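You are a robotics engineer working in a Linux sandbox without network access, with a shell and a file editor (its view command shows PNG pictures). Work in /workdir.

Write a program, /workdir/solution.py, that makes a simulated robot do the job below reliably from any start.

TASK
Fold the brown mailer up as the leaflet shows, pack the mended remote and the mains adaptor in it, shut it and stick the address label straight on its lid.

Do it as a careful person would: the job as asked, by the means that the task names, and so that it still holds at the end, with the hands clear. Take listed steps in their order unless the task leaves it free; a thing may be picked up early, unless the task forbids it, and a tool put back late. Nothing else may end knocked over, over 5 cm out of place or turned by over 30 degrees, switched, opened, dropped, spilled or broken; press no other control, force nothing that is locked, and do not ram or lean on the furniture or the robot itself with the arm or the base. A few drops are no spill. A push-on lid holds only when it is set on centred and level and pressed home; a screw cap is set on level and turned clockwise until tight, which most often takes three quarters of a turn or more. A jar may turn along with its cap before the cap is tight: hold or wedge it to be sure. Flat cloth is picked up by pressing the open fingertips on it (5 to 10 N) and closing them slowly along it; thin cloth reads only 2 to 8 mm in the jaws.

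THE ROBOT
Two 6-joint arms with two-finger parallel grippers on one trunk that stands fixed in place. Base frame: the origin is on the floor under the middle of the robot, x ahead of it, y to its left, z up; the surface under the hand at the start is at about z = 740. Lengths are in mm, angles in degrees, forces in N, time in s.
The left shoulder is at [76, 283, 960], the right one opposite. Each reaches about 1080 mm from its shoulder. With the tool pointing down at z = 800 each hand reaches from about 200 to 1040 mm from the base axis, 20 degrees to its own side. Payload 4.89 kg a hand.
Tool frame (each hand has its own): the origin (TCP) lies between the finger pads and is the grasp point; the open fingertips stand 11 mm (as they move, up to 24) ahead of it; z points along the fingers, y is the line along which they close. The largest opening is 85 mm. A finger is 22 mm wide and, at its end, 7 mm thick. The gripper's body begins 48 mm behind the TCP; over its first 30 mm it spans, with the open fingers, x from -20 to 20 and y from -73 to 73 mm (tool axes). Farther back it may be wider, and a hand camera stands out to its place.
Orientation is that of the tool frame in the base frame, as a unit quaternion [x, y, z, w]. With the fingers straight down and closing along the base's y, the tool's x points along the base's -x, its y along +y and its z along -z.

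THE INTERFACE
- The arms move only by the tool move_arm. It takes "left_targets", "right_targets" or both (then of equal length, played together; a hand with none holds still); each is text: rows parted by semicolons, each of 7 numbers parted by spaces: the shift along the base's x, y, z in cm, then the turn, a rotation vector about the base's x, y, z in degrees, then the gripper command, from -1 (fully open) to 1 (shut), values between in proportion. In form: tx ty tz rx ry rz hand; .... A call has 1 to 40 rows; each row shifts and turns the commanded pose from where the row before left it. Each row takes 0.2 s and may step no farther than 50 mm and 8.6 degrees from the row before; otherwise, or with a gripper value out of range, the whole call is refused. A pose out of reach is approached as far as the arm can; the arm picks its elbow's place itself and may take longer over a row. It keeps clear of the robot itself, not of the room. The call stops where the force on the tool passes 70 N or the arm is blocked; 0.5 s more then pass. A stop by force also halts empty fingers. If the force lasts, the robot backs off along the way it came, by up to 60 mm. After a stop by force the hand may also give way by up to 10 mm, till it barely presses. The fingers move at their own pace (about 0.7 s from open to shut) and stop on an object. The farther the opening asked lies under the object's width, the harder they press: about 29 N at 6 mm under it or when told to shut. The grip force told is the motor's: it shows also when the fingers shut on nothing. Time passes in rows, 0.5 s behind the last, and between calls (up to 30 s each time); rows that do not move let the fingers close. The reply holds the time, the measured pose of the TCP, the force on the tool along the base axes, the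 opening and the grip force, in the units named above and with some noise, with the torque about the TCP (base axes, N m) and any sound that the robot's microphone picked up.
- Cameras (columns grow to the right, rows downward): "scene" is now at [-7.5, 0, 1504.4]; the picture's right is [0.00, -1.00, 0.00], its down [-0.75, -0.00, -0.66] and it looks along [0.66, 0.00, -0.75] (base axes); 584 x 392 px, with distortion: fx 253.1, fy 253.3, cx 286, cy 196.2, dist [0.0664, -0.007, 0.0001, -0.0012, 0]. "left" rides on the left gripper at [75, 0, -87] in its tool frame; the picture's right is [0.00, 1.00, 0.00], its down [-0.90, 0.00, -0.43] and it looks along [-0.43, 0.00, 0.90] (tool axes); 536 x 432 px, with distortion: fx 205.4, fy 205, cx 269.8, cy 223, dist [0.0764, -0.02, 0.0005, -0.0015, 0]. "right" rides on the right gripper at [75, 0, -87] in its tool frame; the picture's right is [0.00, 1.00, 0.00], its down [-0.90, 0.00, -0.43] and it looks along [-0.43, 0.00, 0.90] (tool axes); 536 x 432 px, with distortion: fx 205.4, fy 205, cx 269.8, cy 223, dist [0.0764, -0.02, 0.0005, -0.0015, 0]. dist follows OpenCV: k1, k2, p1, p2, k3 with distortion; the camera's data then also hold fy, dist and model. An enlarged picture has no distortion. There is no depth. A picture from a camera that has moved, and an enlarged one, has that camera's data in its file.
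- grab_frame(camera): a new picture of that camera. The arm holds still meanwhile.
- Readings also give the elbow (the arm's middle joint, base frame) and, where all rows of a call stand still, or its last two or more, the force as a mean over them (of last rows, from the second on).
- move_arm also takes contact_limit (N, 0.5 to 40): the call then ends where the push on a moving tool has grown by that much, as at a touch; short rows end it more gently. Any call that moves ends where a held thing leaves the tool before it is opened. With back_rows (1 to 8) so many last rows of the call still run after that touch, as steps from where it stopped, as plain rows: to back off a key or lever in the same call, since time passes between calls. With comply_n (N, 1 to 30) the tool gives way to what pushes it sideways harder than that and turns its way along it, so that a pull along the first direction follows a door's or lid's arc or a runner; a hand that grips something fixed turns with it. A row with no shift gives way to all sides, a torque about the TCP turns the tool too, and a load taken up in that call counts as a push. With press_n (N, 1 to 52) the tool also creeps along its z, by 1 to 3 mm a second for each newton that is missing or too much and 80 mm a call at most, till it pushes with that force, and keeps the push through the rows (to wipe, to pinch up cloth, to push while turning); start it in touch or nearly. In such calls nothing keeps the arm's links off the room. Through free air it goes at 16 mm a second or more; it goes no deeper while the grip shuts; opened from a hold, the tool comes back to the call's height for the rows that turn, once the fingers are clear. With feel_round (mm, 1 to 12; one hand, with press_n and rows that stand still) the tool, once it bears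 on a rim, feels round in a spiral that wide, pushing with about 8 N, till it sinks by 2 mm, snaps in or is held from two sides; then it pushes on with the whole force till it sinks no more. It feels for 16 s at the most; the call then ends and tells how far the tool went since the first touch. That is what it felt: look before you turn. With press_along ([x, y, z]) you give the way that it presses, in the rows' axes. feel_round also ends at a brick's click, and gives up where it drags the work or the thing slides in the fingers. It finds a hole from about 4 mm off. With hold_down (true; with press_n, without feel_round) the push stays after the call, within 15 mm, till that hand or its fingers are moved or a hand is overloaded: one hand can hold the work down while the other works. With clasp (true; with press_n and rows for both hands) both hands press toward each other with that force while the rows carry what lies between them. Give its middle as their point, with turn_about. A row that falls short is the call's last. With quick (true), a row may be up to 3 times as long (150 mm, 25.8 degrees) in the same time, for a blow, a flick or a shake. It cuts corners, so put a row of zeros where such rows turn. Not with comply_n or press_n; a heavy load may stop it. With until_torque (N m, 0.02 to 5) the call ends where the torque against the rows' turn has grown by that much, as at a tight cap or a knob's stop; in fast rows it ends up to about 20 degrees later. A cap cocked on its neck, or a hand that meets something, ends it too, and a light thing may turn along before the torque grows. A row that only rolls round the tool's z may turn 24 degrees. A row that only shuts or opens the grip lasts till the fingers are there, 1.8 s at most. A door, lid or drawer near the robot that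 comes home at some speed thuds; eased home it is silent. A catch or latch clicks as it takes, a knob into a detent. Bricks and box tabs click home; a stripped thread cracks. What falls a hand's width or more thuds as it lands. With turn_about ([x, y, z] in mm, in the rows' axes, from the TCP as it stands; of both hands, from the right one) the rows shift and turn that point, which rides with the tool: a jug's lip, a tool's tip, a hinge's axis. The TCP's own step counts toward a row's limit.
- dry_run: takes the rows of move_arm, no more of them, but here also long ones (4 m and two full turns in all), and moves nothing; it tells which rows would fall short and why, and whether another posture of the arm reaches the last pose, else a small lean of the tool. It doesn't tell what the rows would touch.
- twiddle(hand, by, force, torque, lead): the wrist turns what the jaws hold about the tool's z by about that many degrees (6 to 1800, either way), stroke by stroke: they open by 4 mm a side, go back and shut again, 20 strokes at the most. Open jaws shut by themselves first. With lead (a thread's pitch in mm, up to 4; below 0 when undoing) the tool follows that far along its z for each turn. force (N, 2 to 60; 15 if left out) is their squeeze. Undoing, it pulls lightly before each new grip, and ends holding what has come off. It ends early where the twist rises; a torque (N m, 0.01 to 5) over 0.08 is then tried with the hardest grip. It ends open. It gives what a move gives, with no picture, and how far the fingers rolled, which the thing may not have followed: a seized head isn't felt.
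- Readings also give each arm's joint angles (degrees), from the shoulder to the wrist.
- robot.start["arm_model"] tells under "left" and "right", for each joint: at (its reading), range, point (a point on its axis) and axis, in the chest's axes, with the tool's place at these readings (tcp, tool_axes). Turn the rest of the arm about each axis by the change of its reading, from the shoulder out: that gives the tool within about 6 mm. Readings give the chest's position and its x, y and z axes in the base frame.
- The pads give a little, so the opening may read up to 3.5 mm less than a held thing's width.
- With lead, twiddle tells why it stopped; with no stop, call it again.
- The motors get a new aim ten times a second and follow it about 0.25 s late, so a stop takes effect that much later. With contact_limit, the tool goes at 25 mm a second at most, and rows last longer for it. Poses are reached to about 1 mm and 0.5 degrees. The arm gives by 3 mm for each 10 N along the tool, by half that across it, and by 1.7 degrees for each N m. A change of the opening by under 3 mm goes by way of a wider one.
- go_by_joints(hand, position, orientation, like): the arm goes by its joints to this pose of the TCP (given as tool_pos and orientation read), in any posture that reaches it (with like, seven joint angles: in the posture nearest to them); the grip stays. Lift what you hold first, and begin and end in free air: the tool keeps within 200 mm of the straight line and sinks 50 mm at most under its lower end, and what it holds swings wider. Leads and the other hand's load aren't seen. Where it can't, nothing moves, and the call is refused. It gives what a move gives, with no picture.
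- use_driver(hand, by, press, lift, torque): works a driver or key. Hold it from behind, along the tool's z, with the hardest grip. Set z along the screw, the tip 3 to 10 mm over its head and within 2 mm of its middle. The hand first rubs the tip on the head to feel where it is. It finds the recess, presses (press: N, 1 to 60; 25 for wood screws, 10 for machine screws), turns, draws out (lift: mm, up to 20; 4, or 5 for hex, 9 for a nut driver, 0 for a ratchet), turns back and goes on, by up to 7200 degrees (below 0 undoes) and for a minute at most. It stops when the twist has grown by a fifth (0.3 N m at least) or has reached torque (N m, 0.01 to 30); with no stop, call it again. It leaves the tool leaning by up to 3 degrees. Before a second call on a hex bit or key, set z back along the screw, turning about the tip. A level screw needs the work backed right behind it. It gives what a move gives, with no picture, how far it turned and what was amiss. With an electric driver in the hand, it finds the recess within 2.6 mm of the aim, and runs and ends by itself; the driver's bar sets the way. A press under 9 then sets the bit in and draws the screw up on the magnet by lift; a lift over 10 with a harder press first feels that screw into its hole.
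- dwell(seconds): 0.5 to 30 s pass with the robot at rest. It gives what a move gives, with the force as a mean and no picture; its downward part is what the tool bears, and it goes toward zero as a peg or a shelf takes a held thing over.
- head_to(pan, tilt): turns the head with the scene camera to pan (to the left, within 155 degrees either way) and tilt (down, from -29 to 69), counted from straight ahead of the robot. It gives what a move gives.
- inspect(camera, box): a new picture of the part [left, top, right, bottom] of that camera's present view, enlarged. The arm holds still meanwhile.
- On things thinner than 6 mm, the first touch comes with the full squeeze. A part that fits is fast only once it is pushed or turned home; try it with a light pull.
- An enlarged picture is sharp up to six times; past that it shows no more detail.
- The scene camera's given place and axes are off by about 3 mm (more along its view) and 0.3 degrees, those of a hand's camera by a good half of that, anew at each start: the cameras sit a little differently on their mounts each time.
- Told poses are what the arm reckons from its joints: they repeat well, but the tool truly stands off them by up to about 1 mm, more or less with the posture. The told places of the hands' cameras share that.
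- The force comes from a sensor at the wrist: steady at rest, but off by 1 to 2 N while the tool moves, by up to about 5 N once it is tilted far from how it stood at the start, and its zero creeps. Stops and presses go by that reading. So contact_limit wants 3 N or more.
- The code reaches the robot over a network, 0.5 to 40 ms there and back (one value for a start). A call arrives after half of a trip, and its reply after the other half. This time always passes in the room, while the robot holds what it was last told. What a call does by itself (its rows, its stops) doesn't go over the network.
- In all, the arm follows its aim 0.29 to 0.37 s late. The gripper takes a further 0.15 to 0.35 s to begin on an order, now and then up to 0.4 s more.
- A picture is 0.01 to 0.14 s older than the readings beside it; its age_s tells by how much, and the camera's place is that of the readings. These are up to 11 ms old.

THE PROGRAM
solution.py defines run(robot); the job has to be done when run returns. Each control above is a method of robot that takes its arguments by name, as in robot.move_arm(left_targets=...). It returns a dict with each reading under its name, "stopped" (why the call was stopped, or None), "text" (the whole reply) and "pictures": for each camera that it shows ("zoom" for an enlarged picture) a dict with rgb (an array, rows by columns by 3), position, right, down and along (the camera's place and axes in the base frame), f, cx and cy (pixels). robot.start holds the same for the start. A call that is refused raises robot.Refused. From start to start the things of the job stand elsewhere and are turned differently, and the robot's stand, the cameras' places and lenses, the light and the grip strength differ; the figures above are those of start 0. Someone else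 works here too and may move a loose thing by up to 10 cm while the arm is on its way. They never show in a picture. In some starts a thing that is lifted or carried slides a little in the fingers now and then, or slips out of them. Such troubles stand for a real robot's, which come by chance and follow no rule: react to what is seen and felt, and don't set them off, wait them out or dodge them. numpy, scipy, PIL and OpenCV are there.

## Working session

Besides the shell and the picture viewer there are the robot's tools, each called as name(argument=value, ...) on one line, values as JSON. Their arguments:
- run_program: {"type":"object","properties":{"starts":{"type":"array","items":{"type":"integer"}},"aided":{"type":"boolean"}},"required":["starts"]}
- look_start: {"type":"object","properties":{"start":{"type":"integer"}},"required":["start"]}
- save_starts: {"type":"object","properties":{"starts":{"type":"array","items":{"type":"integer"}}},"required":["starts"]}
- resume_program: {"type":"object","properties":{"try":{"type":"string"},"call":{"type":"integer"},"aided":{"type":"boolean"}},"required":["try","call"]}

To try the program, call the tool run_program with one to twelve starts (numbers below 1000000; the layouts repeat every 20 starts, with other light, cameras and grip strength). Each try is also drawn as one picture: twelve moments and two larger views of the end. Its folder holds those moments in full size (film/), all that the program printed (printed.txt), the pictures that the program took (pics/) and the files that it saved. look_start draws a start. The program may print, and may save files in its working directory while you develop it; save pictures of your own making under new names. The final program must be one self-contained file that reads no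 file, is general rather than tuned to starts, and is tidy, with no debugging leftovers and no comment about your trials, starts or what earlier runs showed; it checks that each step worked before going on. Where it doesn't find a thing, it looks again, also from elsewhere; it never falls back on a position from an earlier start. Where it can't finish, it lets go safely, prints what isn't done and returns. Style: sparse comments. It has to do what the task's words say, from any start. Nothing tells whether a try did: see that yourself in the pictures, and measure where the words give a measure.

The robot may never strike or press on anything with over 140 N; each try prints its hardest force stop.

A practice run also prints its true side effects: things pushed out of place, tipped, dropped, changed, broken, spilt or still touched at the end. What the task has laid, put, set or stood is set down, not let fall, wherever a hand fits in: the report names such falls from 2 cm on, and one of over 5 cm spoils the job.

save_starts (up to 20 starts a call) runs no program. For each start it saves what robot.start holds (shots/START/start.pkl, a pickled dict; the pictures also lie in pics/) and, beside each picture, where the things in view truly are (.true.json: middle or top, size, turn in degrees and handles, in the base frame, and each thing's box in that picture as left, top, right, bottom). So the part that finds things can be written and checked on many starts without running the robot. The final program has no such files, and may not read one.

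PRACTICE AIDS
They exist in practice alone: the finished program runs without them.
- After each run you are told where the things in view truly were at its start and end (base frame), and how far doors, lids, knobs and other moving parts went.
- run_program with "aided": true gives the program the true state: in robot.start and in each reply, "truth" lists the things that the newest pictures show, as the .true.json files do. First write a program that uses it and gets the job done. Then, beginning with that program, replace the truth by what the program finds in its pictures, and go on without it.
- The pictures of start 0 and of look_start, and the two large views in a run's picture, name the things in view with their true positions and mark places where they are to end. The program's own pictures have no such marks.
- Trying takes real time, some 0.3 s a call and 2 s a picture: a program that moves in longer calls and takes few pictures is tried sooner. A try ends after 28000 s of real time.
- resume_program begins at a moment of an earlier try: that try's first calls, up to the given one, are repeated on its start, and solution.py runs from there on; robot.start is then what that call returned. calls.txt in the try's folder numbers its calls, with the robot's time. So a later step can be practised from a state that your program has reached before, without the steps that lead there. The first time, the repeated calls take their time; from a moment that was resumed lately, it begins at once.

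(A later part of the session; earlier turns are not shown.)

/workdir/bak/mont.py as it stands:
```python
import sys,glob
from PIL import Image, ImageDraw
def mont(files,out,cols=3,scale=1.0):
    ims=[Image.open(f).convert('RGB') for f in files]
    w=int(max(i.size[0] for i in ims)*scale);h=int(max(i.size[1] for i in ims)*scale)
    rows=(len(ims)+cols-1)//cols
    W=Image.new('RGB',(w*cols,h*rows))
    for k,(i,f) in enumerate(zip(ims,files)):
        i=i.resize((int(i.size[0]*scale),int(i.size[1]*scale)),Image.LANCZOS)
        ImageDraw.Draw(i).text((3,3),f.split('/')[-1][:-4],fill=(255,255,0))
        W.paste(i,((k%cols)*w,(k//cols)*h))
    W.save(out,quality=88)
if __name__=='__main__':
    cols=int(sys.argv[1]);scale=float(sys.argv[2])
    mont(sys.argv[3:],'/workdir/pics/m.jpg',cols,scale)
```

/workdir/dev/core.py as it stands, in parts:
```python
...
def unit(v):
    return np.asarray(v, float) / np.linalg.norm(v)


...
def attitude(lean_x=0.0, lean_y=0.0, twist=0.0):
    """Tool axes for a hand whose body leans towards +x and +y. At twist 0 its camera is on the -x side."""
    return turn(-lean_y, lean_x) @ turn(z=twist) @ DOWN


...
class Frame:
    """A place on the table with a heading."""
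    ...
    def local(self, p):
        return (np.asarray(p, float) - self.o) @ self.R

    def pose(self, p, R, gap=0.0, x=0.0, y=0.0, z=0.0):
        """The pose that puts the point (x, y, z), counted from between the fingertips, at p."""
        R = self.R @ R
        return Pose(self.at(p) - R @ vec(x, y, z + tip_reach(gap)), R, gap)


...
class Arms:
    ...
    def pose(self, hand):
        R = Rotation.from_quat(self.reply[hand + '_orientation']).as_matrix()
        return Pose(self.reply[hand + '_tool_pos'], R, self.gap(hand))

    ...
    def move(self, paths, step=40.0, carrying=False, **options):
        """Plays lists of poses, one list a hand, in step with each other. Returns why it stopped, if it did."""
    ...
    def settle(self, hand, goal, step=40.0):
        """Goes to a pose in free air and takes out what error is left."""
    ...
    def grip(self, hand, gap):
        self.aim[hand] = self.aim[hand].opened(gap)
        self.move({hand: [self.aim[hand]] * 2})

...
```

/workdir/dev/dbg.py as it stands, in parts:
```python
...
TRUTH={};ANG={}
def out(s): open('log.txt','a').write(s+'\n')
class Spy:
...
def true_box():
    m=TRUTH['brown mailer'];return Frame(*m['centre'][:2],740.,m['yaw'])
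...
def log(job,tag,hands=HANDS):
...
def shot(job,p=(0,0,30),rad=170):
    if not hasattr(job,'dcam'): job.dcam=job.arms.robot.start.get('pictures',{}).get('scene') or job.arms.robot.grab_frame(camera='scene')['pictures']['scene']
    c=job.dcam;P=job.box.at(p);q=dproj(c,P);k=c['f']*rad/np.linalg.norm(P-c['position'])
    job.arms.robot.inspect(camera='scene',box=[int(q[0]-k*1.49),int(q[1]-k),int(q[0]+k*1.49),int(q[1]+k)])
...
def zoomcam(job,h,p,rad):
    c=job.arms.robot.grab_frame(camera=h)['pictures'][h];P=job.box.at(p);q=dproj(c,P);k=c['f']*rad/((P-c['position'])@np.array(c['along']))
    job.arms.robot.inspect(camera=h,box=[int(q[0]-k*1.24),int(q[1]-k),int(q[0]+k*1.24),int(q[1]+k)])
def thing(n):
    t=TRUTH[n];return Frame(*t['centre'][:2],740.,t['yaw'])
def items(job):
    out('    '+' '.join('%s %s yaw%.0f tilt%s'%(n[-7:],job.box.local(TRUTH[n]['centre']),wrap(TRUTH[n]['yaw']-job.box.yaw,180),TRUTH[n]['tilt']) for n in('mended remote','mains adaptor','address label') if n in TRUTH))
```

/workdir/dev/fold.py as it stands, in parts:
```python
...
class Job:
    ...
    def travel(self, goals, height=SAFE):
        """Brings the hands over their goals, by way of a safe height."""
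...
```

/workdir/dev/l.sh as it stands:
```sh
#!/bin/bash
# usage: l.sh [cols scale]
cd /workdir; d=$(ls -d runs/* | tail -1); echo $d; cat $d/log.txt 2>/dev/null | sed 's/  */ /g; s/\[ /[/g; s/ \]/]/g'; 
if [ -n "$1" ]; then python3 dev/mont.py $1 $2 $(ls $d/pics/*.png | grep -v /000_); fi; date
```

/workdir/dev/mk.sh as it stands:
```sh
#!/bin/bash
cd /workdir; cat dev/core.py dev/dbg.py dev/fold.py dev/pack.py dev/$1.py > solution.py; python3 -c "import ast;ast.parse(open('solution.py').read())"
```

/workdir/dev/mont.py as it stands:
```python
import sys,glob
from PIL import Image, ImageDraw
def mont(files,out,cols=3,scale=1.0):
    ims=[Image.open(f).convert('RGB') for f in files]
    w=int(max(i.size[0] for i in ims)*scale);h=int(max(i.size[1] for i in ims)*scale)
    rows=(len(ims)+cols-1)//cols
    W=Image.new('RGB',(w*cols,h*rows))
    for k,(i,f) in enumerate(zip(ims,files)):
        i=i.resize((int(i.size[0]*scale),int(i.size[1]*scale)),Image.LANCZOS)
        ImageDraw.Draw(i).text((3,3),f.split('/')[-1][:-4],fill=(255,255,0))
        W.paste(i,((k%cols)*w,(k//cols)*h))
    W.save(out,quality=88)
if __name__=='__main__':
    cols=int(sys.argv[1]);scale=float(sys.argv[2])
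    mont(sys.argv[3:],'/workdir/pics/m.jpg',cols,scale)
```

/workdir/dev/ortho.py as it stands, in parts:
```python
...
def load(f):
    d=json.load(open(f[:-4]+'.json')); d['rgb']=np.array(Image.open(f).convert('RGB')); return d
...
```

```bash
cd /workdir; dev/l.sh 3 1 | grep -v -E '^(edge|table| travel|roll| M | o[0-9])' | cut -c1-150
```

```text
runs/040_start0
hold #9 t21 l[-14.8 192.5 5.6] F[-4 -7 27] box[0. -0.3]+0/0 
up #16 t32 l[-14.7 192.6 5.6] F[-4 -5 25] r[144. 192.9 35.7] F[12 -1 6] box[0.2 -0.4]+0/0 RLidw=39
over #19 t40 r[56.4 192.7 17.3] F[2 0 1] near18 box[0.3 -0.6]+0/0 RLidw=160
free #21 t49 r[109.7 192.8 42.2] F[1 -1 0] box[0.5 0.3]+0/0 RLidw=95
hold #30 t60 r[14.6 192.4 6.2] F[6 -6 26] box[1.8 -0.3]+0/0 
up #37 t70 l[-143.4 192. 36.4] F[-9 0 5] r[14.5 192.4 6.2] F[5 -5 26] box[1.7 -0.4]+0/0 LLidw=40
over #40 t78 l[-56.1 191.5 17.6] F[-2 1 1] near19 box[1.7 -0.4]+0/0 LLidw=159
free #42 t87 l[-108.5 191.2 42.7] F[0 1 0] box[1.9 -0.6]+0/0 LLidw=94
hold #51 t99 r[-0.1 144.4 3.4] F[5 -13 34] box[1.2 -0.7]+0/0 
up #59 t111 l[3.9 294.6 38.9] F[1 11 4] r[-0.1 144.9 3.4] F[5 -13 34] box[1.3 -0.5]+0/0 T=39
over #63 t119 l[-0.1 249.5 40.5] F[-1 3 -1] near18 box[1.4 -0.6]+0/0 T=92
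free #65 t129 l[-0. 295.1 22.1] F[-1 1 0] box[1.4 -1.]+0/0 T=53
hold #73 t140 l[-25.5 -14.4 7.] F[0 -2 33] box[0.8 1.2]+0/0 
pinch #76 t145 l[-25.5 -14.4 7.] F[-1 -1 33] r[88.9 186. 5.3] F[-2 2 0] g3.2 box[0.8 1.2]+0/0 RLidw=90
back(0, 50) #77 t148 r[89.4 162.9 53.3] F[-1 6 1] g2.8 box[1. 0.3]+0/0 Lid=44 bW=4
back(0, 2) #78 t151 r[89.9 185.1 5.9] F[2 -2 -1] g2.8 box[1. 0.3]+0/0 Lid=-0 bW=0
back(55, 55) #79 t155 r[89.5 129.1 106.7] F[3 0 -8] g2.8 box[0.8 1.2]+0/0 Lid=2 bW=54
back(40, 20) #80 t157 r[89.3 165.5 68.6] F[-1 0 -4] g2.8 box[0.8 1.2]+0/0 Lid=-17 bW=38
back(45, 0) #81 t159 r[89.5 170. 53.7] F[0 6 -1] g2.8 box[1. 0.3]+0/0 Lid=-32
back(60, 0) #82 t160 r[90.1 158.2 65.5] F[1 10 1] g2.8 box[1. 0.3]+0/0 Lid=-45 bW=52
back(90, 15) #83 t162 r[90.2 120.8 92.9] F[3 8 7] g2.8 box[1. 0.3]+0/0 Lid=-61 bW=83
back(120, 30) #84 t164 r[90.1 78.6 99.3] F[6 1 12] g3.2 box[1. 0.3]+0/0 Lid=-79 bW=114
back(140, 40) #85 t166 r[90.1 53.1 92.5] F[5 -2 10] g3.2 box[1. 0.3]+0/0 Lid=-91 bW=135
back(155, 47) #86 t168 r[89.9 39.7 86.] F[6 2 16] g2.8 box[1. 0.3]+0/0 LbE=-26 Lid=-97 RbE=-26 bW=147
rest #88 t178 l[-25.7 -14.8 7.] F[-1 -2 34] r[90. 112.6 98.2] F[2 -1 0] g2.8 box[1. 0.3]+0/0 LbE=-18 Lid=-61 RbE=-18 bW=88
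free #90 t181 l[-25.5 -14.4 7.] F[-1 -1 33] r[89.7 88.4 152.6] F[1 1 0] g40.0 box[1.2 0.6]+0/0 bW=79
hold #99 t195 r[38.5 20.2 6.5] F[5 1 39] box[0.4 0.6]+0/0 
up #106 t206 l[25.9 -121.2 41.] F[-1 -10 3] r[38.4 19.7 6.5] F[4 2 38] box[0.4 0.1]+0/0 fW=39
over #109 t214 l[-35.7 -26.5 32.6] F[-2 -11 6] box[0.5 -0.1]-1/0 LfE=-15 RfE=-15 fW=143
free #111 t223 l[-35. -86. 49.4] F[-2 1 0] box[0.4 0.5]-1/0 LfE=-10 RfE=-10 fW=85
hold #120 t236 l[-29.7 -0.1 6.3] F[0 -4 26] box[-0.1 -0.]+0/0 bW=78
ear #124 t246 r[141.7 -67.7 34.5] F[0 1 1] g3.2 box[-0.3 0.9]+0/0 
ear50 #125 t249 r[126.4 -26.6 38.4] F[0 1 -1] g3.2 box[-0.3 0.9]+0/0 RfE=49
ear100 #126 t252 r[89.3 -17. 39.6] F[-1 4 2] g3.2 box[-0.3 0.9]+0/0 RfE=100
ear130 #127 t254 r[67.6 -26.9 38.7] F[-1 3 2] g2.8 box[-0.3 0.9]+0/0 RfE=130
ear150 #128 t256 r[57.9 -39. 37.5] F[-3 3 2] g2.8 box[-0.3 0.9]+0/0 RfE=150
free #132 t269 r[98.8 -22.5 90.2] F[0 0 0] g23.9 box[-0.3 0.5]+0/0 RfE=88
ear #136 t276 r[141.5 68.5 34.4] F[-1 2 0] g2.8 box[-0.3 0.5]+0/0 RbE=-8 bW=85
ear50 #137 t280 r[125.7 28.2 38.] F[1 -1 0] g2.8 box[-0.3 0.5]+0/0 RLidw=87 RbE=50
ear100 #138 t282 r[88.7 18.2 38.8] F[1 0 -1] g2.8 box[-0.3 0.5]+0/0 RbE=100
ear130 #139 t284 r[67.7 28. 38.] F[-1 0 1] g3.2 box[-0.3 0.5]+0/0 Lid=-59 RbE=130
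ear150 #140 t286 r[57.5 40. 36.8] F[0 1 3] g2.8 near-6 box[-0.3 0.5]+0/0 RbE=150
free #144 t299 r[98.2 22.2 89.3] F[0 0 0] g23.9 box[-0.1 -0.]+0/0 RbE=88 bW=80
up #152 t313 l[-30. -0. 6.1] F[-1 -3 26] r[231.5 0.2 43.] F[8 1 4] box[-0.2 -0.1]+0/0 RWt=15 RiW=25
side #155 t322 r[70.9 0. 76.6] F[1 -1 6] box[-2.3 0.4]+0/0 RWt=52 RbE=91 RfE=90 RiW=37 RoW=90
free #156 t325 r[215.8 0.3 86.1] F[1 -2 0] box[-0.6 0.1]+0/0 RWt=23 RbE=88 RiW=17 RoW=44
astride #158 t335 r[92.7 23.1 31.5] F[1 -3 8] g18.4 box[-0.8 1.1]+0/0 RWt=59 RiW=108 RoW=89
 !STOP #159 stopped in row 4 (right hand): the held thing left the tool; the commanded pose is now the measured one
 !STOP #167 stopped in row 3 (right hand): the held thing left the tool; the commanded pose is now the measured one
 !#168 heard: click, click
 SOUND heard: click, click
 !STOP #169 stopped in row 8 (right hand): the held thing left the tool; the commanded pose is now the measured one
set #171 t359 r[94.9 23.2 19.1] F[8 2 47] g18.4 box[-0.8 1.1]+0/0 RWt=91 RiW=90
free #172 t361 r[95.2 16.4 83.6] F[1 1 -1] g22.3 box[-1.1 0.6]+0/0 RbE=90 RfE=90
hold #182 t376 r[30.4 -0.1 6.7] F[3 -4 26] box[-0. -0.]+0/0 
ear #186 t386 l[-142.3 -69. 34.7] F[-1 -2 2] g3.2 box[-0. -0.]+0/0 LfE=-7
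ear50 #187 t390 l[-126.7 -28.2 38.1] F[-2 -3 0] g2.8 box[-0. -0.]+0/0 LfE=51
ear100 #188 t392 l[-89.9 -18.3 38.8] F[-2 -1 -1] g2.8 box[-0. -0.]+0/0 LfE=100
ear130 #189 t394 l[-68.5 -28.2 37.8] F[-3 -1 2] g2.8 box[-0. -0.]+0/0 LfE=130
ear150 #190 t397 l[-58.2 -40.2 37.] F[-2 0 2] g2.8 box[-0. -0.]+0/0 LfE=150
free #194 t410 l[-98.4 -22.8 89.2] F[-1 0 0] g23.9 box[0.2 -0.5]+0/0 LfE=89
ear #198 t419 l[-141.6 67.7 35.2] F[-1 -2 0] g3.2 box[0.2 -0.5]+0/0 LbE=-9
ear50 #199 t422 l[-126.7 28. 39.] F[-3 -3 2] g3.2 box[0.2 -0.5]+0/0 LbE=49
ear100 #200 t424 l[-89.8 18.5 39.8] F[-4 -1 2] g3.2 box[0.2 -0.5]+0/0 LbE=100
ear130 #201 t427 l[-69.4 28.2 38.9] F[-5 -2 2] g3.2 box[0.2 -0.5]+0/0 LbE=130 bW=85
ear150 #202 t429 l[-59.8 40.4 38.1] F[-5 -3 2] g3.2 near-4 box[-0. 0.4]+0/0 LbE=150
free #206 t442 l[-98.6 21.9 90.2] F[0 0 0] g23.9 box[0.1 0.1]+0/0 LbE=88
up #214 t455 l[-231.4 0.7 43.3] F[-7 0 3] r[31.1 -0.1 6.7] F[3 -2 25] box[0.7 -0.]+0/0 LWt=15 LiW=26
side #217 t464 l[-72.5 1.2 75.2] F[-1 0 3] box[1.6 0.1]+0/0 LWt=13 LiW=92 LoW=78
free #218 t467 l[-215.4 0.5 86.5] F[-1 0 0] box[1.1 0.1]+0/0 LWt=1 LiW=44 LoW=37
 !STOP #220 stopped in row 30 (left hand): the held thing left the tool; the commanded pose is now the measured one
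astride #221 t478 l[-94. 23.5 28.5] F[2 -1 2] g17.9 box[-0.2 1.9]-1/0 LWt=42 LbE=90 LiW=127 LoW=90
 !#231 heard: click, click
 SOUND heard: click, click
 !STOP #232 stopped in row 8 (left hand): the held thing left the tool; the commanded pose is now the measured one
set #234 t504 l[-96.7 23.6 19.1] F[-6 4 45] g17.9 box[-0. 0.9]-1/0 LWt=94 LiW=87
free #235 t506 l[-95.6 16.5 84.] F[-2 0 0] g22.3 box[0.3 0.]-1/0 LWt=92
FOLDED #239 t514 l[-300.1 0.8 199.6] F[1 1 0] r[300.4 0.5 200.2] F[0 1 0] box[0.3 0.]-1/0 LfE=90
grasp #243 t521 l[-284.2 -30.8 5.3] F[0 0 0] g42.1 box[0. 0.]+0/0 
down #248 t532 l[0.9 26.1 14.4] F[-1 1 1] g42.1 box[0. 0.]+0/0 
open #249 t534 l[0.9 25.6 15.9] F[-1 1 0] g51.3 box[-0.2 1.]+0/0 
out #250 t536 l[0.2 -0.7 96.5] F[-2 0 0] g51.3 box[-0.2 1.]+0/0 
 remote [1.2 25.9 11.] yaw-90 tilt0 adaptor [-271.8 114.8 11.] yaw79 tilt0 s label [331.3 156.5 75.] yaw2 tilt0
grasp #254 t547 l[-272. 115.3 11.7] F[-1 0 1] g43.9 box[-0.2 1.]+0/0 
down #259 t560 l[0.2 -17.9 20.8] F[1 0 1] g43.9 box[-0.2 1.]+0/0 
open #260 t561 l[0.2 -17.8 22.3] F[0 0 0] g53.1 box[-0.2 1.]+0/0 
out #261 t563 l[-0. -12.1 107.5] F[0 0 0] g53.1 box[-0.2 1.]+0/0 
 remote [1.2 25.9 11.] yaw-90 tilt0 adaptor [0.2 -18.4 14.] yaw-90 tilt0 s label [331.3 156.5 75.] yaw2 tilt0
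PACKED #265 t568 l[-299.7 0.3 200.4] F[0 1 0] r[299.6 5.7 200.1] F[-1 1 0] box[-0.2 1.]+0/0 
hold #271 t576 l[-107.4 -9.3 65.3] F[-1 1 12] box[-0.1 -0.]+0/0 
pinch #274 t580 r[89. 115.7 114.3] F[-1 0 0] g3.2 box[-0.1 -0.]+0/0 RLidw=90
lid60 #275 t583 r[89.1 78.1 136.8] F[1 1 -2] g3.2 box[1.1 -0.8]+0/0 Lid=-24
lid90 #276 t585 r[89.7 41.5 134.6] F[3 2 -2] g3.2 box[1.1 -0.8]+0/0 Lid=6
lid102 #277 t587 r[90. 27.5 127.8] F[6 1 -1] g2.8 box[1.1 -0.8]+0/0 Lid=18
free #280 t590 r[89.2 -2.5 176.6] F[2 0 -2] g29.9 box[1.1 -0.8]+0/0 Lid=-2
lid(100, 98, 85, -15) #284 t601 r[25.2 9.2 173.4] F[0 2 0] g85.0 box[1.1 -0.8]+0/0 Lid=13
lid(125, 98, 85, -5) #285 t603 r[25.1 -31.9 151.2] F[0 2 0] g85.0 box[1.1 -0.8]+0/0 Lid=38
lid(145, 98, 85, 0) #286 t605 r[25.1 -56.8 124.] F[0 2 0] g85.0 box[1.1 -0.8]+0/0 Lid=57
lid(145, 98, 50, 0) #287 t607 r[24.7 -39.7 124.1] F[0 -1 1] g49.9 box[1.1 -0.8]+0/0 Lid=53 T=60
lid(145, 85, 49, 0) #288 t609 r[24.8 -28.5 116.8] F[1 -3 3] g48.8 box[1.1 -0.8]+0/0 T=81
lid(145, 72, 48, 0) #289 t611 r[24.9 -17.8 108.9] F[2 -4 4] g49.2 box[0.9 0.2]+0/0 T=106
lid(152, 72, 48, 7) #290 t613 r[24.9 -21.7 99.2] F[0 -3 2] g49.2 box[0.9 0.2]+0/0 Lid=60
lid(160, 72, 48, 15) #291 t615 r[25.1 -25.6 86.9] F[1 -3 2] g49.2 box[0.9 0.2]+0/0 Lid=69
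lid(162, 72, 48, -5) #292 t616 r[25.4 -25.5 93.6] F[0 -1 5] g49.2 box[0.6 1.2]+0/0 Lid=70 T=98
lid(170, 72, 48, -15) #293 t618 r[25.1 -27. 87.3] F[-1 0 4] g48.8 box[0.6 1.2]+0/0 Lid=80 T=95
lid(180, 72, 48, -15) #294 t620 r[25. -29.3 74.] F[-1 0 3] g48.3 box[0.6 1.2]+0/0 Lid=93 T=86
lid(184, 72, 48, -15) #295 t622 r[25. -27.7 71.7] F[3 3 8] g49.2 box[0.6 1.2]+0/0 
lid(187, 72, 48, -15) #296 t624 r[24.7 -26.6 68.3] F[1 4 8] g50.4 box[0.9 0.2]+0/0 Lid=91 T=88
wait #297 t631 r[24.6 -27.3 67.3] F[0 4 7] g50.4 box[0.9 0.2]+0/0 
free #298 t633 r[25.2 -29.5 124.3] F[-1 0 1] g48.3 box[0.9 0.2]+0/0 
end #300 t635 l[-107.6 -10.4 200.1] F[-1 1 0] r[25.4 -29. 198.5] F[0 1 0] g48.3 box[0.9 0.2]+0/0 
end #302 t639 l[-299.9 0.2 200.8] F[-1 0 0] r[300.2 -1. 170.] F[0 1 -1] box[0.9 0.2]+0/0 
 remote [2.1 26.1 11.] yaw-90 tilt0 adaptor [1. -18.2 14.] yaw-89 tilt0 s label [331.4 155.5 75.] yaw2 tilt0
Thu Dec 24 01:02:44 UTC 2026
```

View /workdir/pics/m.jpg

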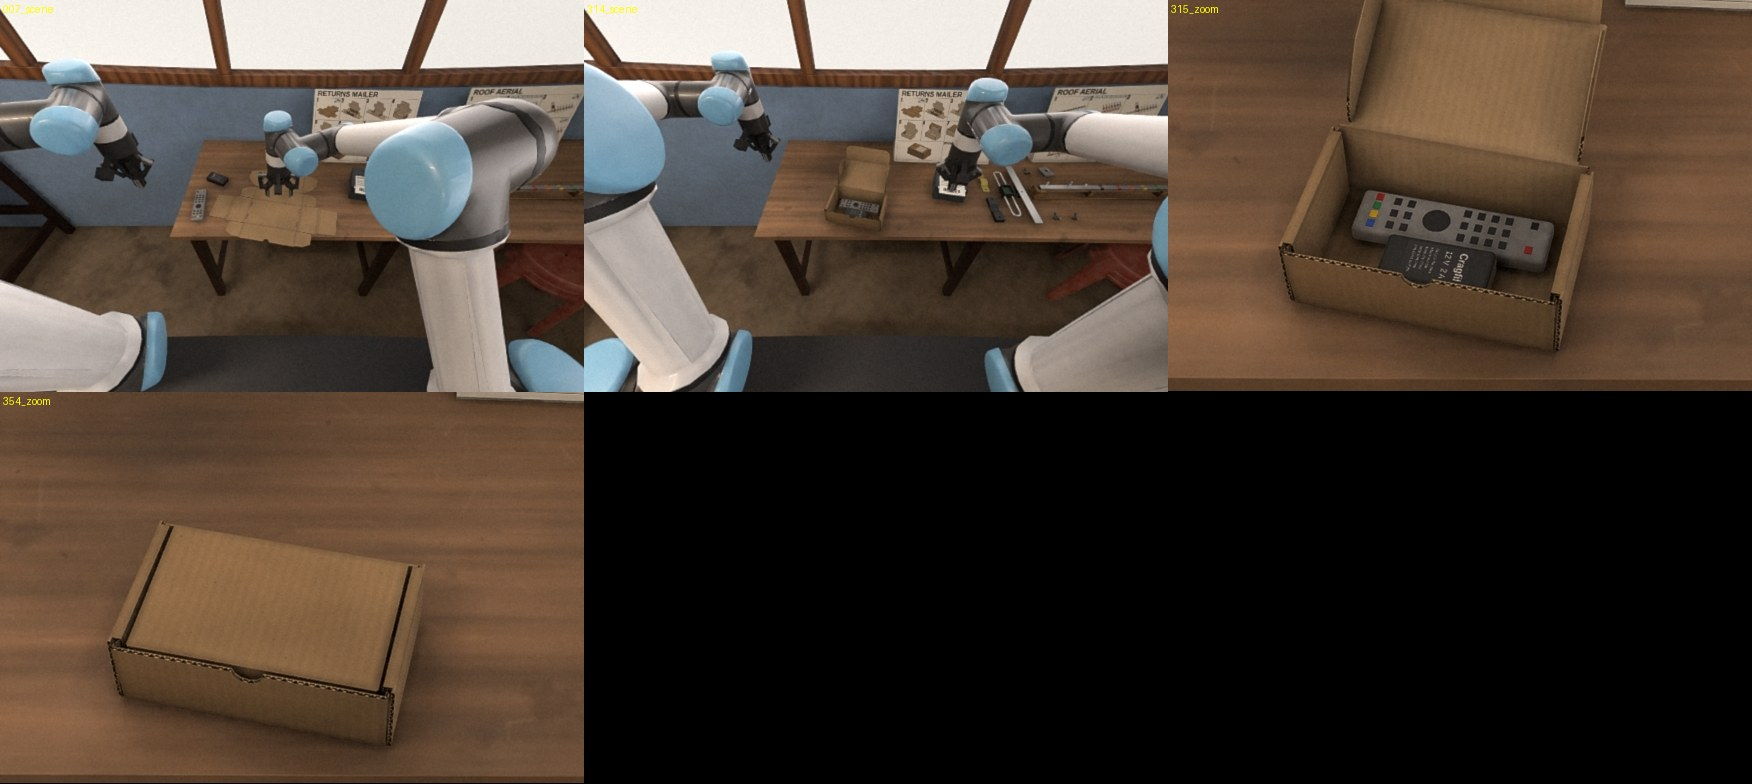

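```bash
cd /workdir; cp -r dev/*.py bak/; tail -3 runs/040_start0/calls.txt; python3 - <<'E'
import json,glob,numpy as np
for s in range(20):
    T={}
    for f in glob.glob(f'shots/{s}/pics/*.true.json'):
        t=json.load(open(f))
        for x in (t if isinstance(t,list) else t.get('things',t)): T[x['name']]=x
    def g(n):
        x=T.get(n); return '%4d %4d %4d'%(*x['centre'][:2],x['yaw']) if x else '      ?       '
    print(s,'M',g('brown mailer'),'| R',g('mended remote'),'| A',g('mains adaptor'),'| L',g('address label'),'| F',g('label feeder'), T.get('address label',{}).get('size'),T.get('brown mailer',{}).get('size'),T.get('mended remote',{}).get('size'),T.get('mains adaptor',{}).get('size'))
E
cat > dev/e10.py <<'E'
def run(robot):
    job=Job(Spy(robot));a=job.arms
    a.robot.grab_frame(camera='scene');job.box=b=true_box()
    a.aim['left'].gap=0;a.aim['right'].gap=0
    L=thing('address label');job.box=L
    def P(v,w,tilt,gap): return L.pose((0,v,w),attitude(0,tilt-90,180),gap)
    job.travel({'right':P(-90,90,25,26)},150)
    a.settle('right',P(-90,90,25,26));zoomcam(job,'right',(0,-20,75),70);log(job,'pre')
    a.settle('right',P(-32,73,20,26),10);log(job,'in');zoomcam(job,'right',(0,-20,75),70)
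    a.grip('right',0);log(job,'pinch');zoomcam(job,'right',(0,-20,75),70)
    for v,w,t in ((-33,80,20),(-34,90,25),(-32,100,30),(-30,115,30),(-25,135,30),(-20,160,30),(-20,190,30)):
        a.move({'right':P(v,w,t,0)},5,carrying=True);log(job,'peel',['right']);out(str(TRUTH['address label']))
        if w in(100,135,190): shot(job,(0,0,100),90)
    zoomcam(job,'right',(0,10,160),70)
E
dev/mk.sh e10
```

```text
305 635.4 s move_arm
306 639.0 s move_arm
307 639.0 s inspect
0 M  606   53 -104 | R  622  327  -84 | A  760  282  -24 | L  665 -315 -101 | F  701 -322 -101 [92.0, 92.0, 0.0] [201.0, 118.0, 3.0] [42.0, 152.0, 16.0] [44.0, 84.0, 23.0]
1 M  626   85  -51 | R  556  398  -31 | A  365  296  -59 | L  869  -36  -62 | F       ?        [92.0, 92.0, 0.0] [201.0, 118.0, 3.0] [42.0, 152.0, 16.0] [44.0, 84.0, 23.0]
2 M  636  -42  -25 | R  407  119  126 | A  527  221 -167 | L  838 -332  -32 | F  858 -301  -32 [92.0, 92.0, 0.0] [201.0, 118.0, 3.0] [42.0, 152.0, 16.0] [44.0, 84.0, 23.0]
3 M  406 -357 -128 | R  282 -109   95 | A  654 -195  176 | L  394 -762  -55 | F  425 -741  -55 [92.0, 92.0, 0.0] [201.0, 118.0, 3.0] [42.0, 152.0, 16.0] [44.0, 84.0, 23.0]
4 M  611   32 -108 | R  547  298   -6 | A  792  224 -134 | L  761 -295  -88 | F  798 -294  -88 [92.0, 92.0, 0.0] [201.0, 118.0, 3.0] [42.0, 152.0, 16.0] [44.0, 84.0, 23.0]
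5 M  558   63  -50 | R  373  256  -43 | A  519  354 -106 | L  874 -186  -24 | F       ?        [92.0, 92.0, 0.0] [201.0, 118.0, 3.0] [42.0, 152.0, 16.0] [44.0, 84.0, 23.0]
6 M  600  -42  -60 | R  404  143  122 | A  584  263   78 | L  891 -183  -51 | F  920 -160  -51 [92.0, 92.0, 0.0] [201.0, 118.0, 3.0] [42.0, 152.0, 16.0] [44.0, 84.0, 23.0]
7 M  525   72  -73 | R  320  217  -74 | A  587  349  -79 | L  752 -268  -44 | F  778 -241  -44 [92.0, 92.0, 0.0] [201.0, 118.0, 3.0] [42.0, 152.0, 16.0] [44.0, 84.0, 23.0]
8 M  694  -54  -23 | R  385  111  142 | A  551  254  -39 | L  863 -321  -38 | F       ?        [92.0, 92.0, 0.0] [201.0, 118.0, 3.0] [42.0, 152.0, 16.0] [44.0, 84.0, 23.0]
9 M  434 -466  -73 | R  278 -122   44 | A  435 -133  104 | L  450 -798  -75 | F  486 -788  -75 [92.0, 92.0, 0.0] [201.0, 118.0, 3.0] [42.0, 152.0, 16.0] [44.0, 84.0, 23.0]
10 M  554   16  -70 | R  372  117  158 | A  628  246  155 | L  910 -223  -34 | F       ?        [92.0, 92.0, 0.0] [201.0, 118.0, 3.0] [42.0, 152.0, 16.0] [44.0, 84.0, 23.0]
11 M  689   23  -65 | R  463  137  -38 | A  722  306   27 | L  953 -178  -77 | F  989 -169  -77 [92.0, 92.0, 0.0] [201.0, 118.0, 3.0] [42.0, 152.0, 16.0] [44.0, 84.0, 23.0]
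12 M  386 -367  -58 | R  326  -78 -120 | A  548  -78   77 | L  438 -739  -87 | F  475 -737  -87 [92.0, 92.0, 0.0] [201.0, 118.0, 3.0] [42.0, 152.0, 16.0] [44.0, 84.0, 23.0]
13 M  363 -377  -59 | R  424  -71 -133 | A  621 -112  135 | L  431 -730  -55 | F  461 -709  -55 [92.0, 92.0, 0.0] [201.0, 118.0, 3.0] [42.0, 152.0, 16.0] [44.0, 84.0, 23.0]
14 M  559   15  -54 | R  369  228  -43 | A  545  285  -20 | L  869 -258  -34 | F       ?        [92.0, 92.0, 0.0] [201.0, 118.0, 3.0] [42.0, 152.0, 16.0] [44.0, 84.0, 23.0]
15 M  643 -144  -46 | R  427  112  -20 | A  676  231   -2 | L  879 -406  -14 | F       ?        [92.0, 92.0, 0.0] [201.0, 118.0, 3.0] [42.0, 152.0, 16.0] [44.0, 84.0, 23.0]
16 M  542   34  -52 | R  344  230  132 | A  492  320 -162 | L  866 -128  -12 | F       ?        [92.0, 92.0, 0.0] [201.0, 118.0, 3.0] [42.0, 152.0, 16.0] [44.0, 84.0, 23.0]
17 M  711  115 -145 | R  551  262  -23 | A  691  379 -149 | L  840 -256  -64 | F       ?        [92.0, 92.0, 0.0] [201.0, 118.0, 3.0] [42.0, 152.0, 16.0] [44.0, 84.0, 23.0]
18 M  618  110 -149 | R  401  235  -52 | A  593  347  -45 | L  817 -290  -76 | F       ?        [92.0, 92.0, 0.0] [201.0, 118.0, 3.0] [42.0, 152.0, 16.0] [44.0, 84.0, 23.0]
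19 M  674   80  -69 | R  411  173  131 | A  544  -74  165 | L  940 -190  -37 | F       ?        [92.0, 92.0, 0.0] [201.0, 118.0, 3.0] [42.0, 152.0, 16.0] [44.0, 84.0, 23.0]
```

View /workdir/runs/040_start0/film.png

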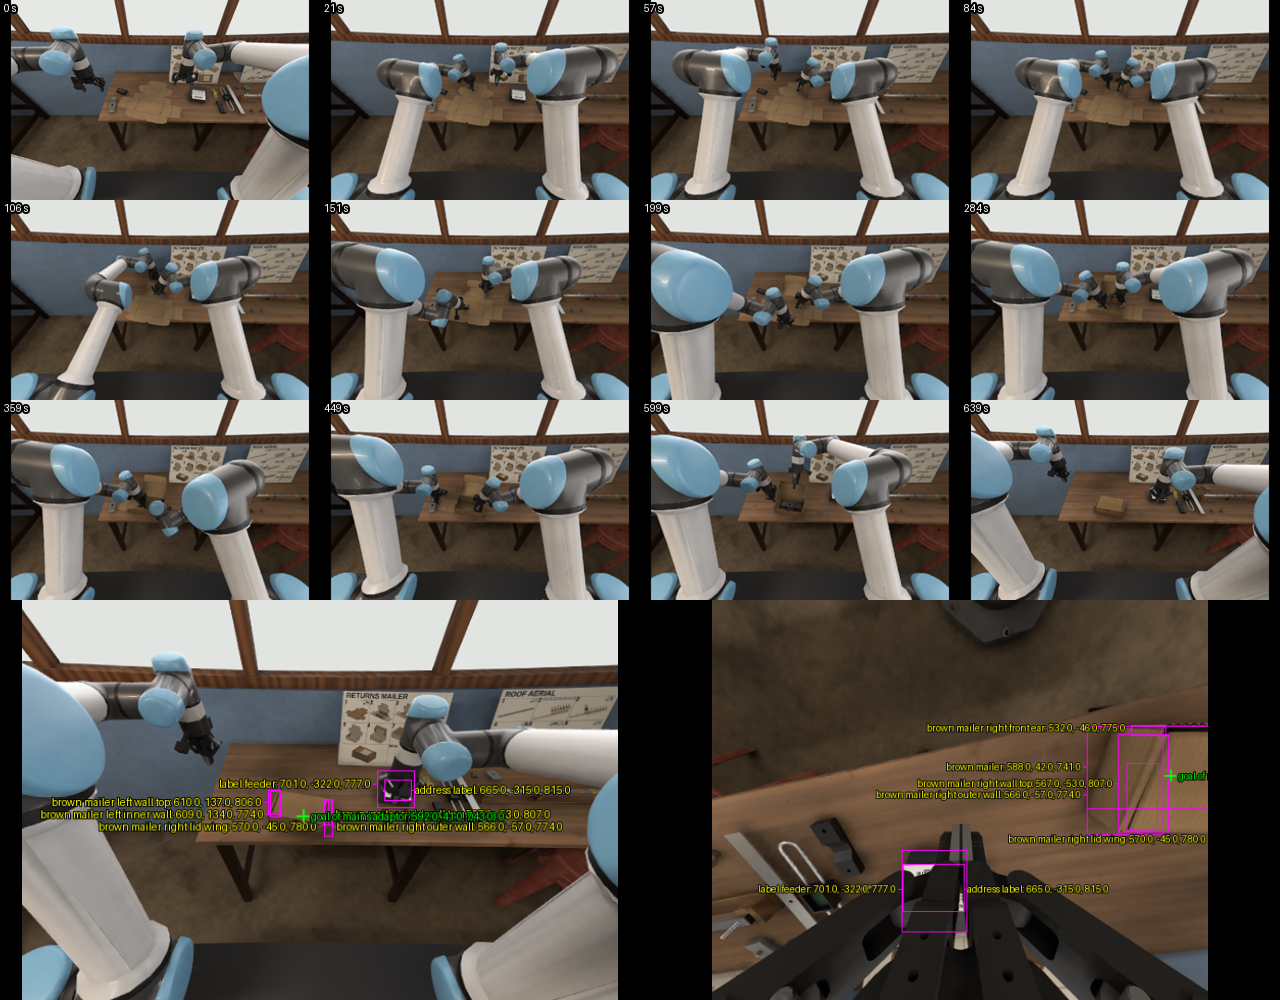

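resume_program(try="040_start0", call=306, aided=true)

```text
start 0: the program ran to its end; ended at 660 s after 25 calls; force stops 0; side effects: px label feed tipped; px label is still touched; picture: runs/041_start0/film.png
truly, at the start (base frame, mm): brown mailer middle [606.0, 53.0, 741.0], turned -104.0 degrees; mended remote middle [622.0, 327.0, 748.0], turned -84.0 degrees; brown mailer inside top [610.0, 52.0, 743.0], turned -104.0 degrees; mains adaptor middle [760.0, 282.0, 751.0], turned -24.0 degrees; address label middle [665.0, -315.0, 815.0], turned -101.0 degrees; brown mailer right inner wall middle [556.0, -146.0, 741.0], turned to 0.0 degrees (shut 90.0, open 0.0); brown mailer right wall top middle [565.0, -111.0, 741.0], turned to 0.0 degrees (shut 90.0, open 0.0); brown mailer right outer wall middle [573.0, -77.0, 741.0], turned to -0.0 degrees (shut 90.0, open 0.0); brown mailer right back ear middle [663.0, -89.0, 741.0], turned to 0.0 degrees (shut 90.0, open 0.0); label feeder middle [701.0, -322.0, 777.0], turned -101.0 degrees; brown mailer right front ear middle [488.0, -45.0, 741.0], turned to -0.0 degrees (shut 90.0, open 0.0); brown mailer right lid wing middle [755.0, -101.0, 741.0], turned to 0.0 degrees (shut 90.0, open 0.0); brown mailer left front ear middle [548.0, 195.0, 741.0], turned to -0.0 degrees (shut 90.0, open 0.0); brown mailer left inner wall middle [655.0, 252.0, 741.0], turned to 0.0 degrees (shut 90.0, open 0.0); brown mailer back wall middle [695.0, 31.0, 741.0], turned to -0.0 degrees (shut 90.0, open 0.0); brown mailer left wall top middle [647.0, 217.0, 741.0], turned to 0.0 degrees (shut 90.0, open 0.0)
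truly, at the end (base frame, mm): brown mailer middle [588.0, 42.0, 741.0], turned -103.0 degrees; mended remote middle [613.0, 35.0, 751.0], turned 167.0 degrees; brown mailer inside top [592.0, 41.0, 743.0], turned -103.0 degrees; mains adaptor middle [570.0, 46.0, 754.0], turned 168.0 degrees; address label middle [662.0, -315.0, 901.0], turned -101.0 degrees; label feeder middle [652.0, -313.0, 849.0], turned -101.0 degrees; brown mailer left wall top middle [610.0, 137.0, 806.0], turned to 92.2 degrees (shut 90.0, open 0.0); mast saddle middle [605.0, -480.0, 748.0], turned 0.0 degrees; brown mailer left outer wall middle [610.0, 141.0, 774.0], turned to 89.6 degrees (shut 90.0, open 0.0); brown mailer left front ear middle [575.0, 145.0, 775.0], turned to 89.5 degrees (shut 90.0, open 0.0); brown mailer left inner wall middle [609.0, 134.0, 774.0], turned to 87.1 degrees (shut 90.0, open 0.0); brown mailer left lid wing middle [608.0, 128.0, 780.0], turned to 93.2 degrees (shut 90.0, open 0.0); mast strap middle [755.0, -480.0, 747.0], turned 0.0 degrees; brown mailer right wall top middle [567.0, -53.0, 807.0], turned to 88.5 degrees (shut 90.0, open 0.0); brown mailer right back ear middle [598.0, -60.0, 772.0], turned to 89.5 degrees (shut 90.0, open 0.0); folded dipole middle [685.0, -545.0, 758.0], turned -90.0 degrees
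truly, parts that move: brown mailer right inner wall turns from 90 (shut) to 0 (open) degrees: 0 at the start, 0 to 112 on the way, 90.8 at the end; brown mailer right wall top turns from 90 (shut) to 0 (open) degrees: 0 at the start, 0 to 90.8 on the way, 88.5 at the end; brown mailer right outer wall turns from 90 (shut) to 0 (open) degrees: -0 at the start, -0 to 90.5 on the way, 89.6 at the end; brown mailer right back ear turns from 90 (shut) to 0 (open) degrees: 0 at the start, -37.2 to 150.2 on the way, 89.5 at the end; brown mailer right front ear turns from 90 (shut) to 0 (open) degrees: -0 at the start, -22.8 to 150 on the way, 89.5 at the end; brown mailer right lid wing turns from 90 (shut) to 0 (open) degrees: 0 at the start, 0 to 160.6 on the way, 90.5 at the end; brown mailer left front ear turns from 90 (shut) to 0 (open) degrees: -0 at the start, -22.8 to 150.5 on the way, 89.5 at the end; brown mailer left inner wall turns from 90 (shut) to 0 (open) degrees: 0 at the start, 0 to 126.8 on the way, 87.1 at the end
```

```bash
cd /workdir; dev/l.sh | cut -c1-190; python3 dev/mont.py 4 0.8 $(ls -d runs/* | tail -1)/pics/*zoom.png
```

```text
runs/041_start0
 travel 0 enough 25
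pre #6 t645 l[-636.2 -133.5 200.8] F[0 0 1] r[-0.1 -89.2 89.7] F[4 0 -1] g26.0 box[-335.7 -143.7]-2/0 LWt=92 LfE=90 LiW=87 LoW=90 RLidw=90 RWt=88 RbE=90 RfE=90 RiW=91 RoW=90
in #7 t647 l[-636.3 -133.6 200.8] F[-1 0 0] r[0.2 -31.5 73.2] F[4 0 0] g26.0 box[-335.7 -143.7]-2/0 
pinch #10 t649 l[-636.3 -133.7 200.9] F[-1 0 0] r[0.3 -30.8 78.2] F[6 2 11] g2.1 box[-335.7 -143.7]-2/0 
peel #13 t650 r[0.2 -30. 81.2] F[3 6 1] box[-335.7 -143.7]-2/0 
{'name': 'address label', 'centre': [665.0, -315.0, 820.0], 'size': [92.0, 92.0, 0.0], 'yaw': -101.0, 'tilt': 0, 'foot_top_z': [814.0, 826.0]}
peel #14 t651 r[0.6 -31.8 83.5] F[4 4 -16] g0.7 box[-335.7 -143.7]-2/0 
{'name': 'address label', 'centre': [662.0, -315.0, 822.0], 'size': [92.0, 92.0, 0.0], 'yaw': -101.0, 'tilt': 0, 'foot_top_z': [814.0, 830.0]}
peel #15 t652 r[1.1 -29.7 93.3] F[4 7 -16] g0.7 box[-335.7 -143.7]-2/0 
{'name': 'address label', 'centre': [664.0, -315.0, 830.0], 'size': [92.0, 92.0, 0.0], 'yaw': -101.0, 'tilt': 4, 'foot_top_z': [819.0, 841.0]}
peel #18 t654 r[1.3 -28. 108.3] F[3 4 -17] g0.7 box[-335.7 -143.7]-2/0 
{'name': 'address label', 'centre': [665.0, -316.0, 840.0], 'size': [92.0, 92.0, 0.0], 'yaw': -100.0, 'tilt': 13, 'foot_top_z': [824.0, 856.0]}
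peel #19 t655 r[1.3 -22.8 129.] F[3 5 -18] g1.6 box[-335.7 -143.7]-2/0 
{'name': 'address label', 'centre': [667.0, -316.0, 853.0], 'size': [92.0, 92.0, 0.0], 'yaw': -101.0, 'tilt': 27, 'foot_top_z': [830.0, 877.0]}
peel #21 t658 r[1.6 -18.8 159.] F[4 2 -23] g5.3 box[-335.7 -143.7]-2/0 LLidw=93
{'name': 'address label', 'centre': [663.0, -316.0, 870.0], 'size': [92.0, 92.0, 0.0], 'yaw': -101.0, 'tilt': 54, 'foot_top_z': [832.0, 907.0]}
peel #22 t660 r[1.3 -19.5 190.5] F[5 1 -23] g5.3 box[-335.7 -143.7]-2/0 
{'name': 'address label', 'centre': [662.0, -315.0, 901.0], 'size': [92.0, 92.0, 0.0], 'yaw': -101.0, 'tilt': 55, 'foot_top_z': [863.0, 939.0]}
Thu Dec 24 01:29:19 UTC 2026
```

View /workdir/pics/m.jpg

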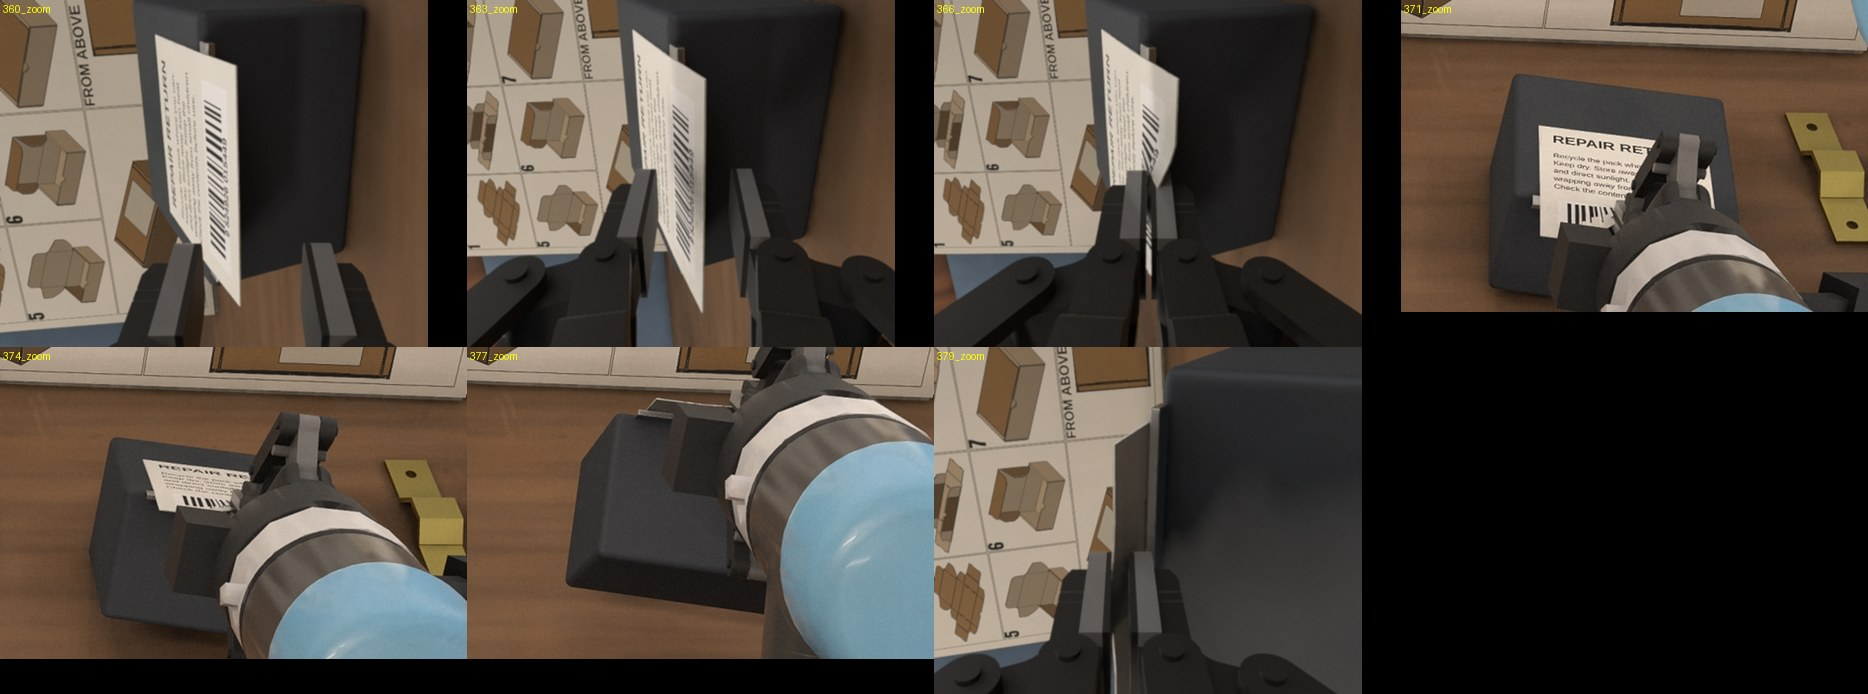

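```bash
cd /workdir; python3 dev/mont.py 3 1.2 runs/041_start0/pics/36[036]_zoom.png; cat runs/041_start0/pics/360_zoom.json; cat runs/041_start0/calls.txt | tail -26 | head -12
```

```text
{"position": [465.1, -352.2, 876.7], "right": [-0.4177, 0.0822, -0.9049], "down": [-0.209, 0.9605, 0.1836], "along": [0.8842, 0.2658, -0.384], "f": 607.5, "cx": 317.9, "cy": 248.6, "age_s": 0.046}306 639.0 s move_arm
307 639.0 s grab_frame
308 643.6 s move_arm
309 644.6 s move_arm
310 645.4 s move_arm
311 645.4 s grab_frame
312 645.4 s inspect
313 647.4 s move_arm
314 647.4 s grab_frame
315 647.4 s inspect
316 648.8 s move_arm
317 648.8 s grab_frame
```

View /workdir/pics/m.jpg

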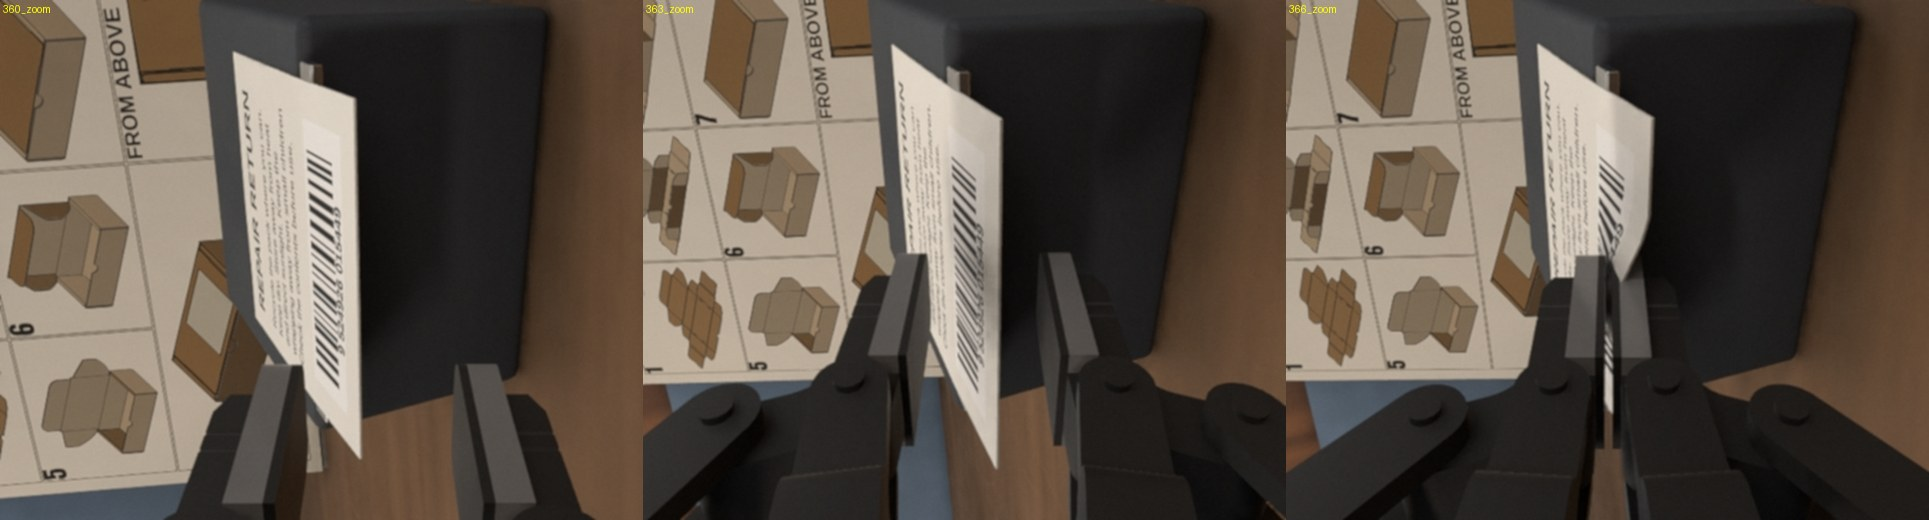

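```bash
cd /workdir; cat > dev/tri.py <<'E'
import json,numpy as np,sys
sys.path.insert(0,'/workdir/dev')
from core import *
np.set_printoptions(precision=1,suppress=True)
def ray(f,px):
    c=json.load(open(f));d=np.array(c['along'])+np.array(c['right'])*(px[0]-c['cx'])/c['f']+np.array(c['down'])*(px[1]-c['cy'])/c['f']
    return np.array(c['position']),unit(d)
def plane(F,f,px,k,val):
    o,d=ray(f,px);o=F.local(o);d=d@F.R;return o+d*(val-o[k])/d[k]
E
python3 - <<'E'
import sys;sys.path.insert(0,'dev')
from tri import *
F=Frame(665,-315,740,-101)
f='runs/041_start0/pics/360_zoom.json'
for n,p in dict(labFL=(355,98),labBL=(233,52),labFR=(361,459)).items(): print(n,plane(F,f,np.array(p)/1.2,0,46 if n=='labFR' else -46))
for n,p in dict(barTop=(314,64),barBot=(323,66),barBack=(300,62),barR=(313,472),barRb=(327,470)).items(): print(n,[plane(F,f,np.array(p)/1.2,0,u*(1 if 'R' in n else -1)) for u in(50,52,54)])
f='runs/002_start0/pics/009_zoom.json'
for n,p in dict(FL=(180,1037),FR=(379,1064),BL=(181,903),BR=(371,927),barLf=(172,999),barLb=(172,989),barRf=(386,1028),barRb=(385,1018)).items(): print(n,plane(F,f,np.array(p)-(0,782),2,75))
E
```

```text
labFL [ -46.   435.5 -130.3]
labBL [ -46.   815.5 -117.3]
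labFR [  46.  -155.2  122.2]
barTop [array([ -50. ,  689.2, -184.8]), array([ -52. ,  703.3, -190. ]), array([ -54. ,  717.4, -195.1])]
barBot [array([ -50. ,  668.2, -188.5]), array([ -52. ,  682. , -193.7]), array([ -54. ,  695.8, -199. ])]
barBack [array([ -50. ,  713.7, -175.3]), array([ -52. ,  728.2, -180.3]), array([ -54. ,  742.6, -185.3])]
barR [array([  50. , -159.9,  126.9]), array([  52. , -162.3,  127.7]), array([  54. , -164.6,  128.5])]
barRb [array([  50. , -160. ,  126.2]), array([  52. , -162.4,  127.1]), array([  54. , -164.8,  127.9])]
FL [-51.2 -51.9  75. ]
FR [ 39.6 -51.6  75. ]
BL [-51.9  40.3  75. ]
BR [40.4 40.9 75. ]
barLf [-55.3 -27.7  75. ]
barLb [-55.4 -21.   75. ]
barRf [ 44.  -27.6  75. ]
barRb [ 43.9 -21.   75. ]
```

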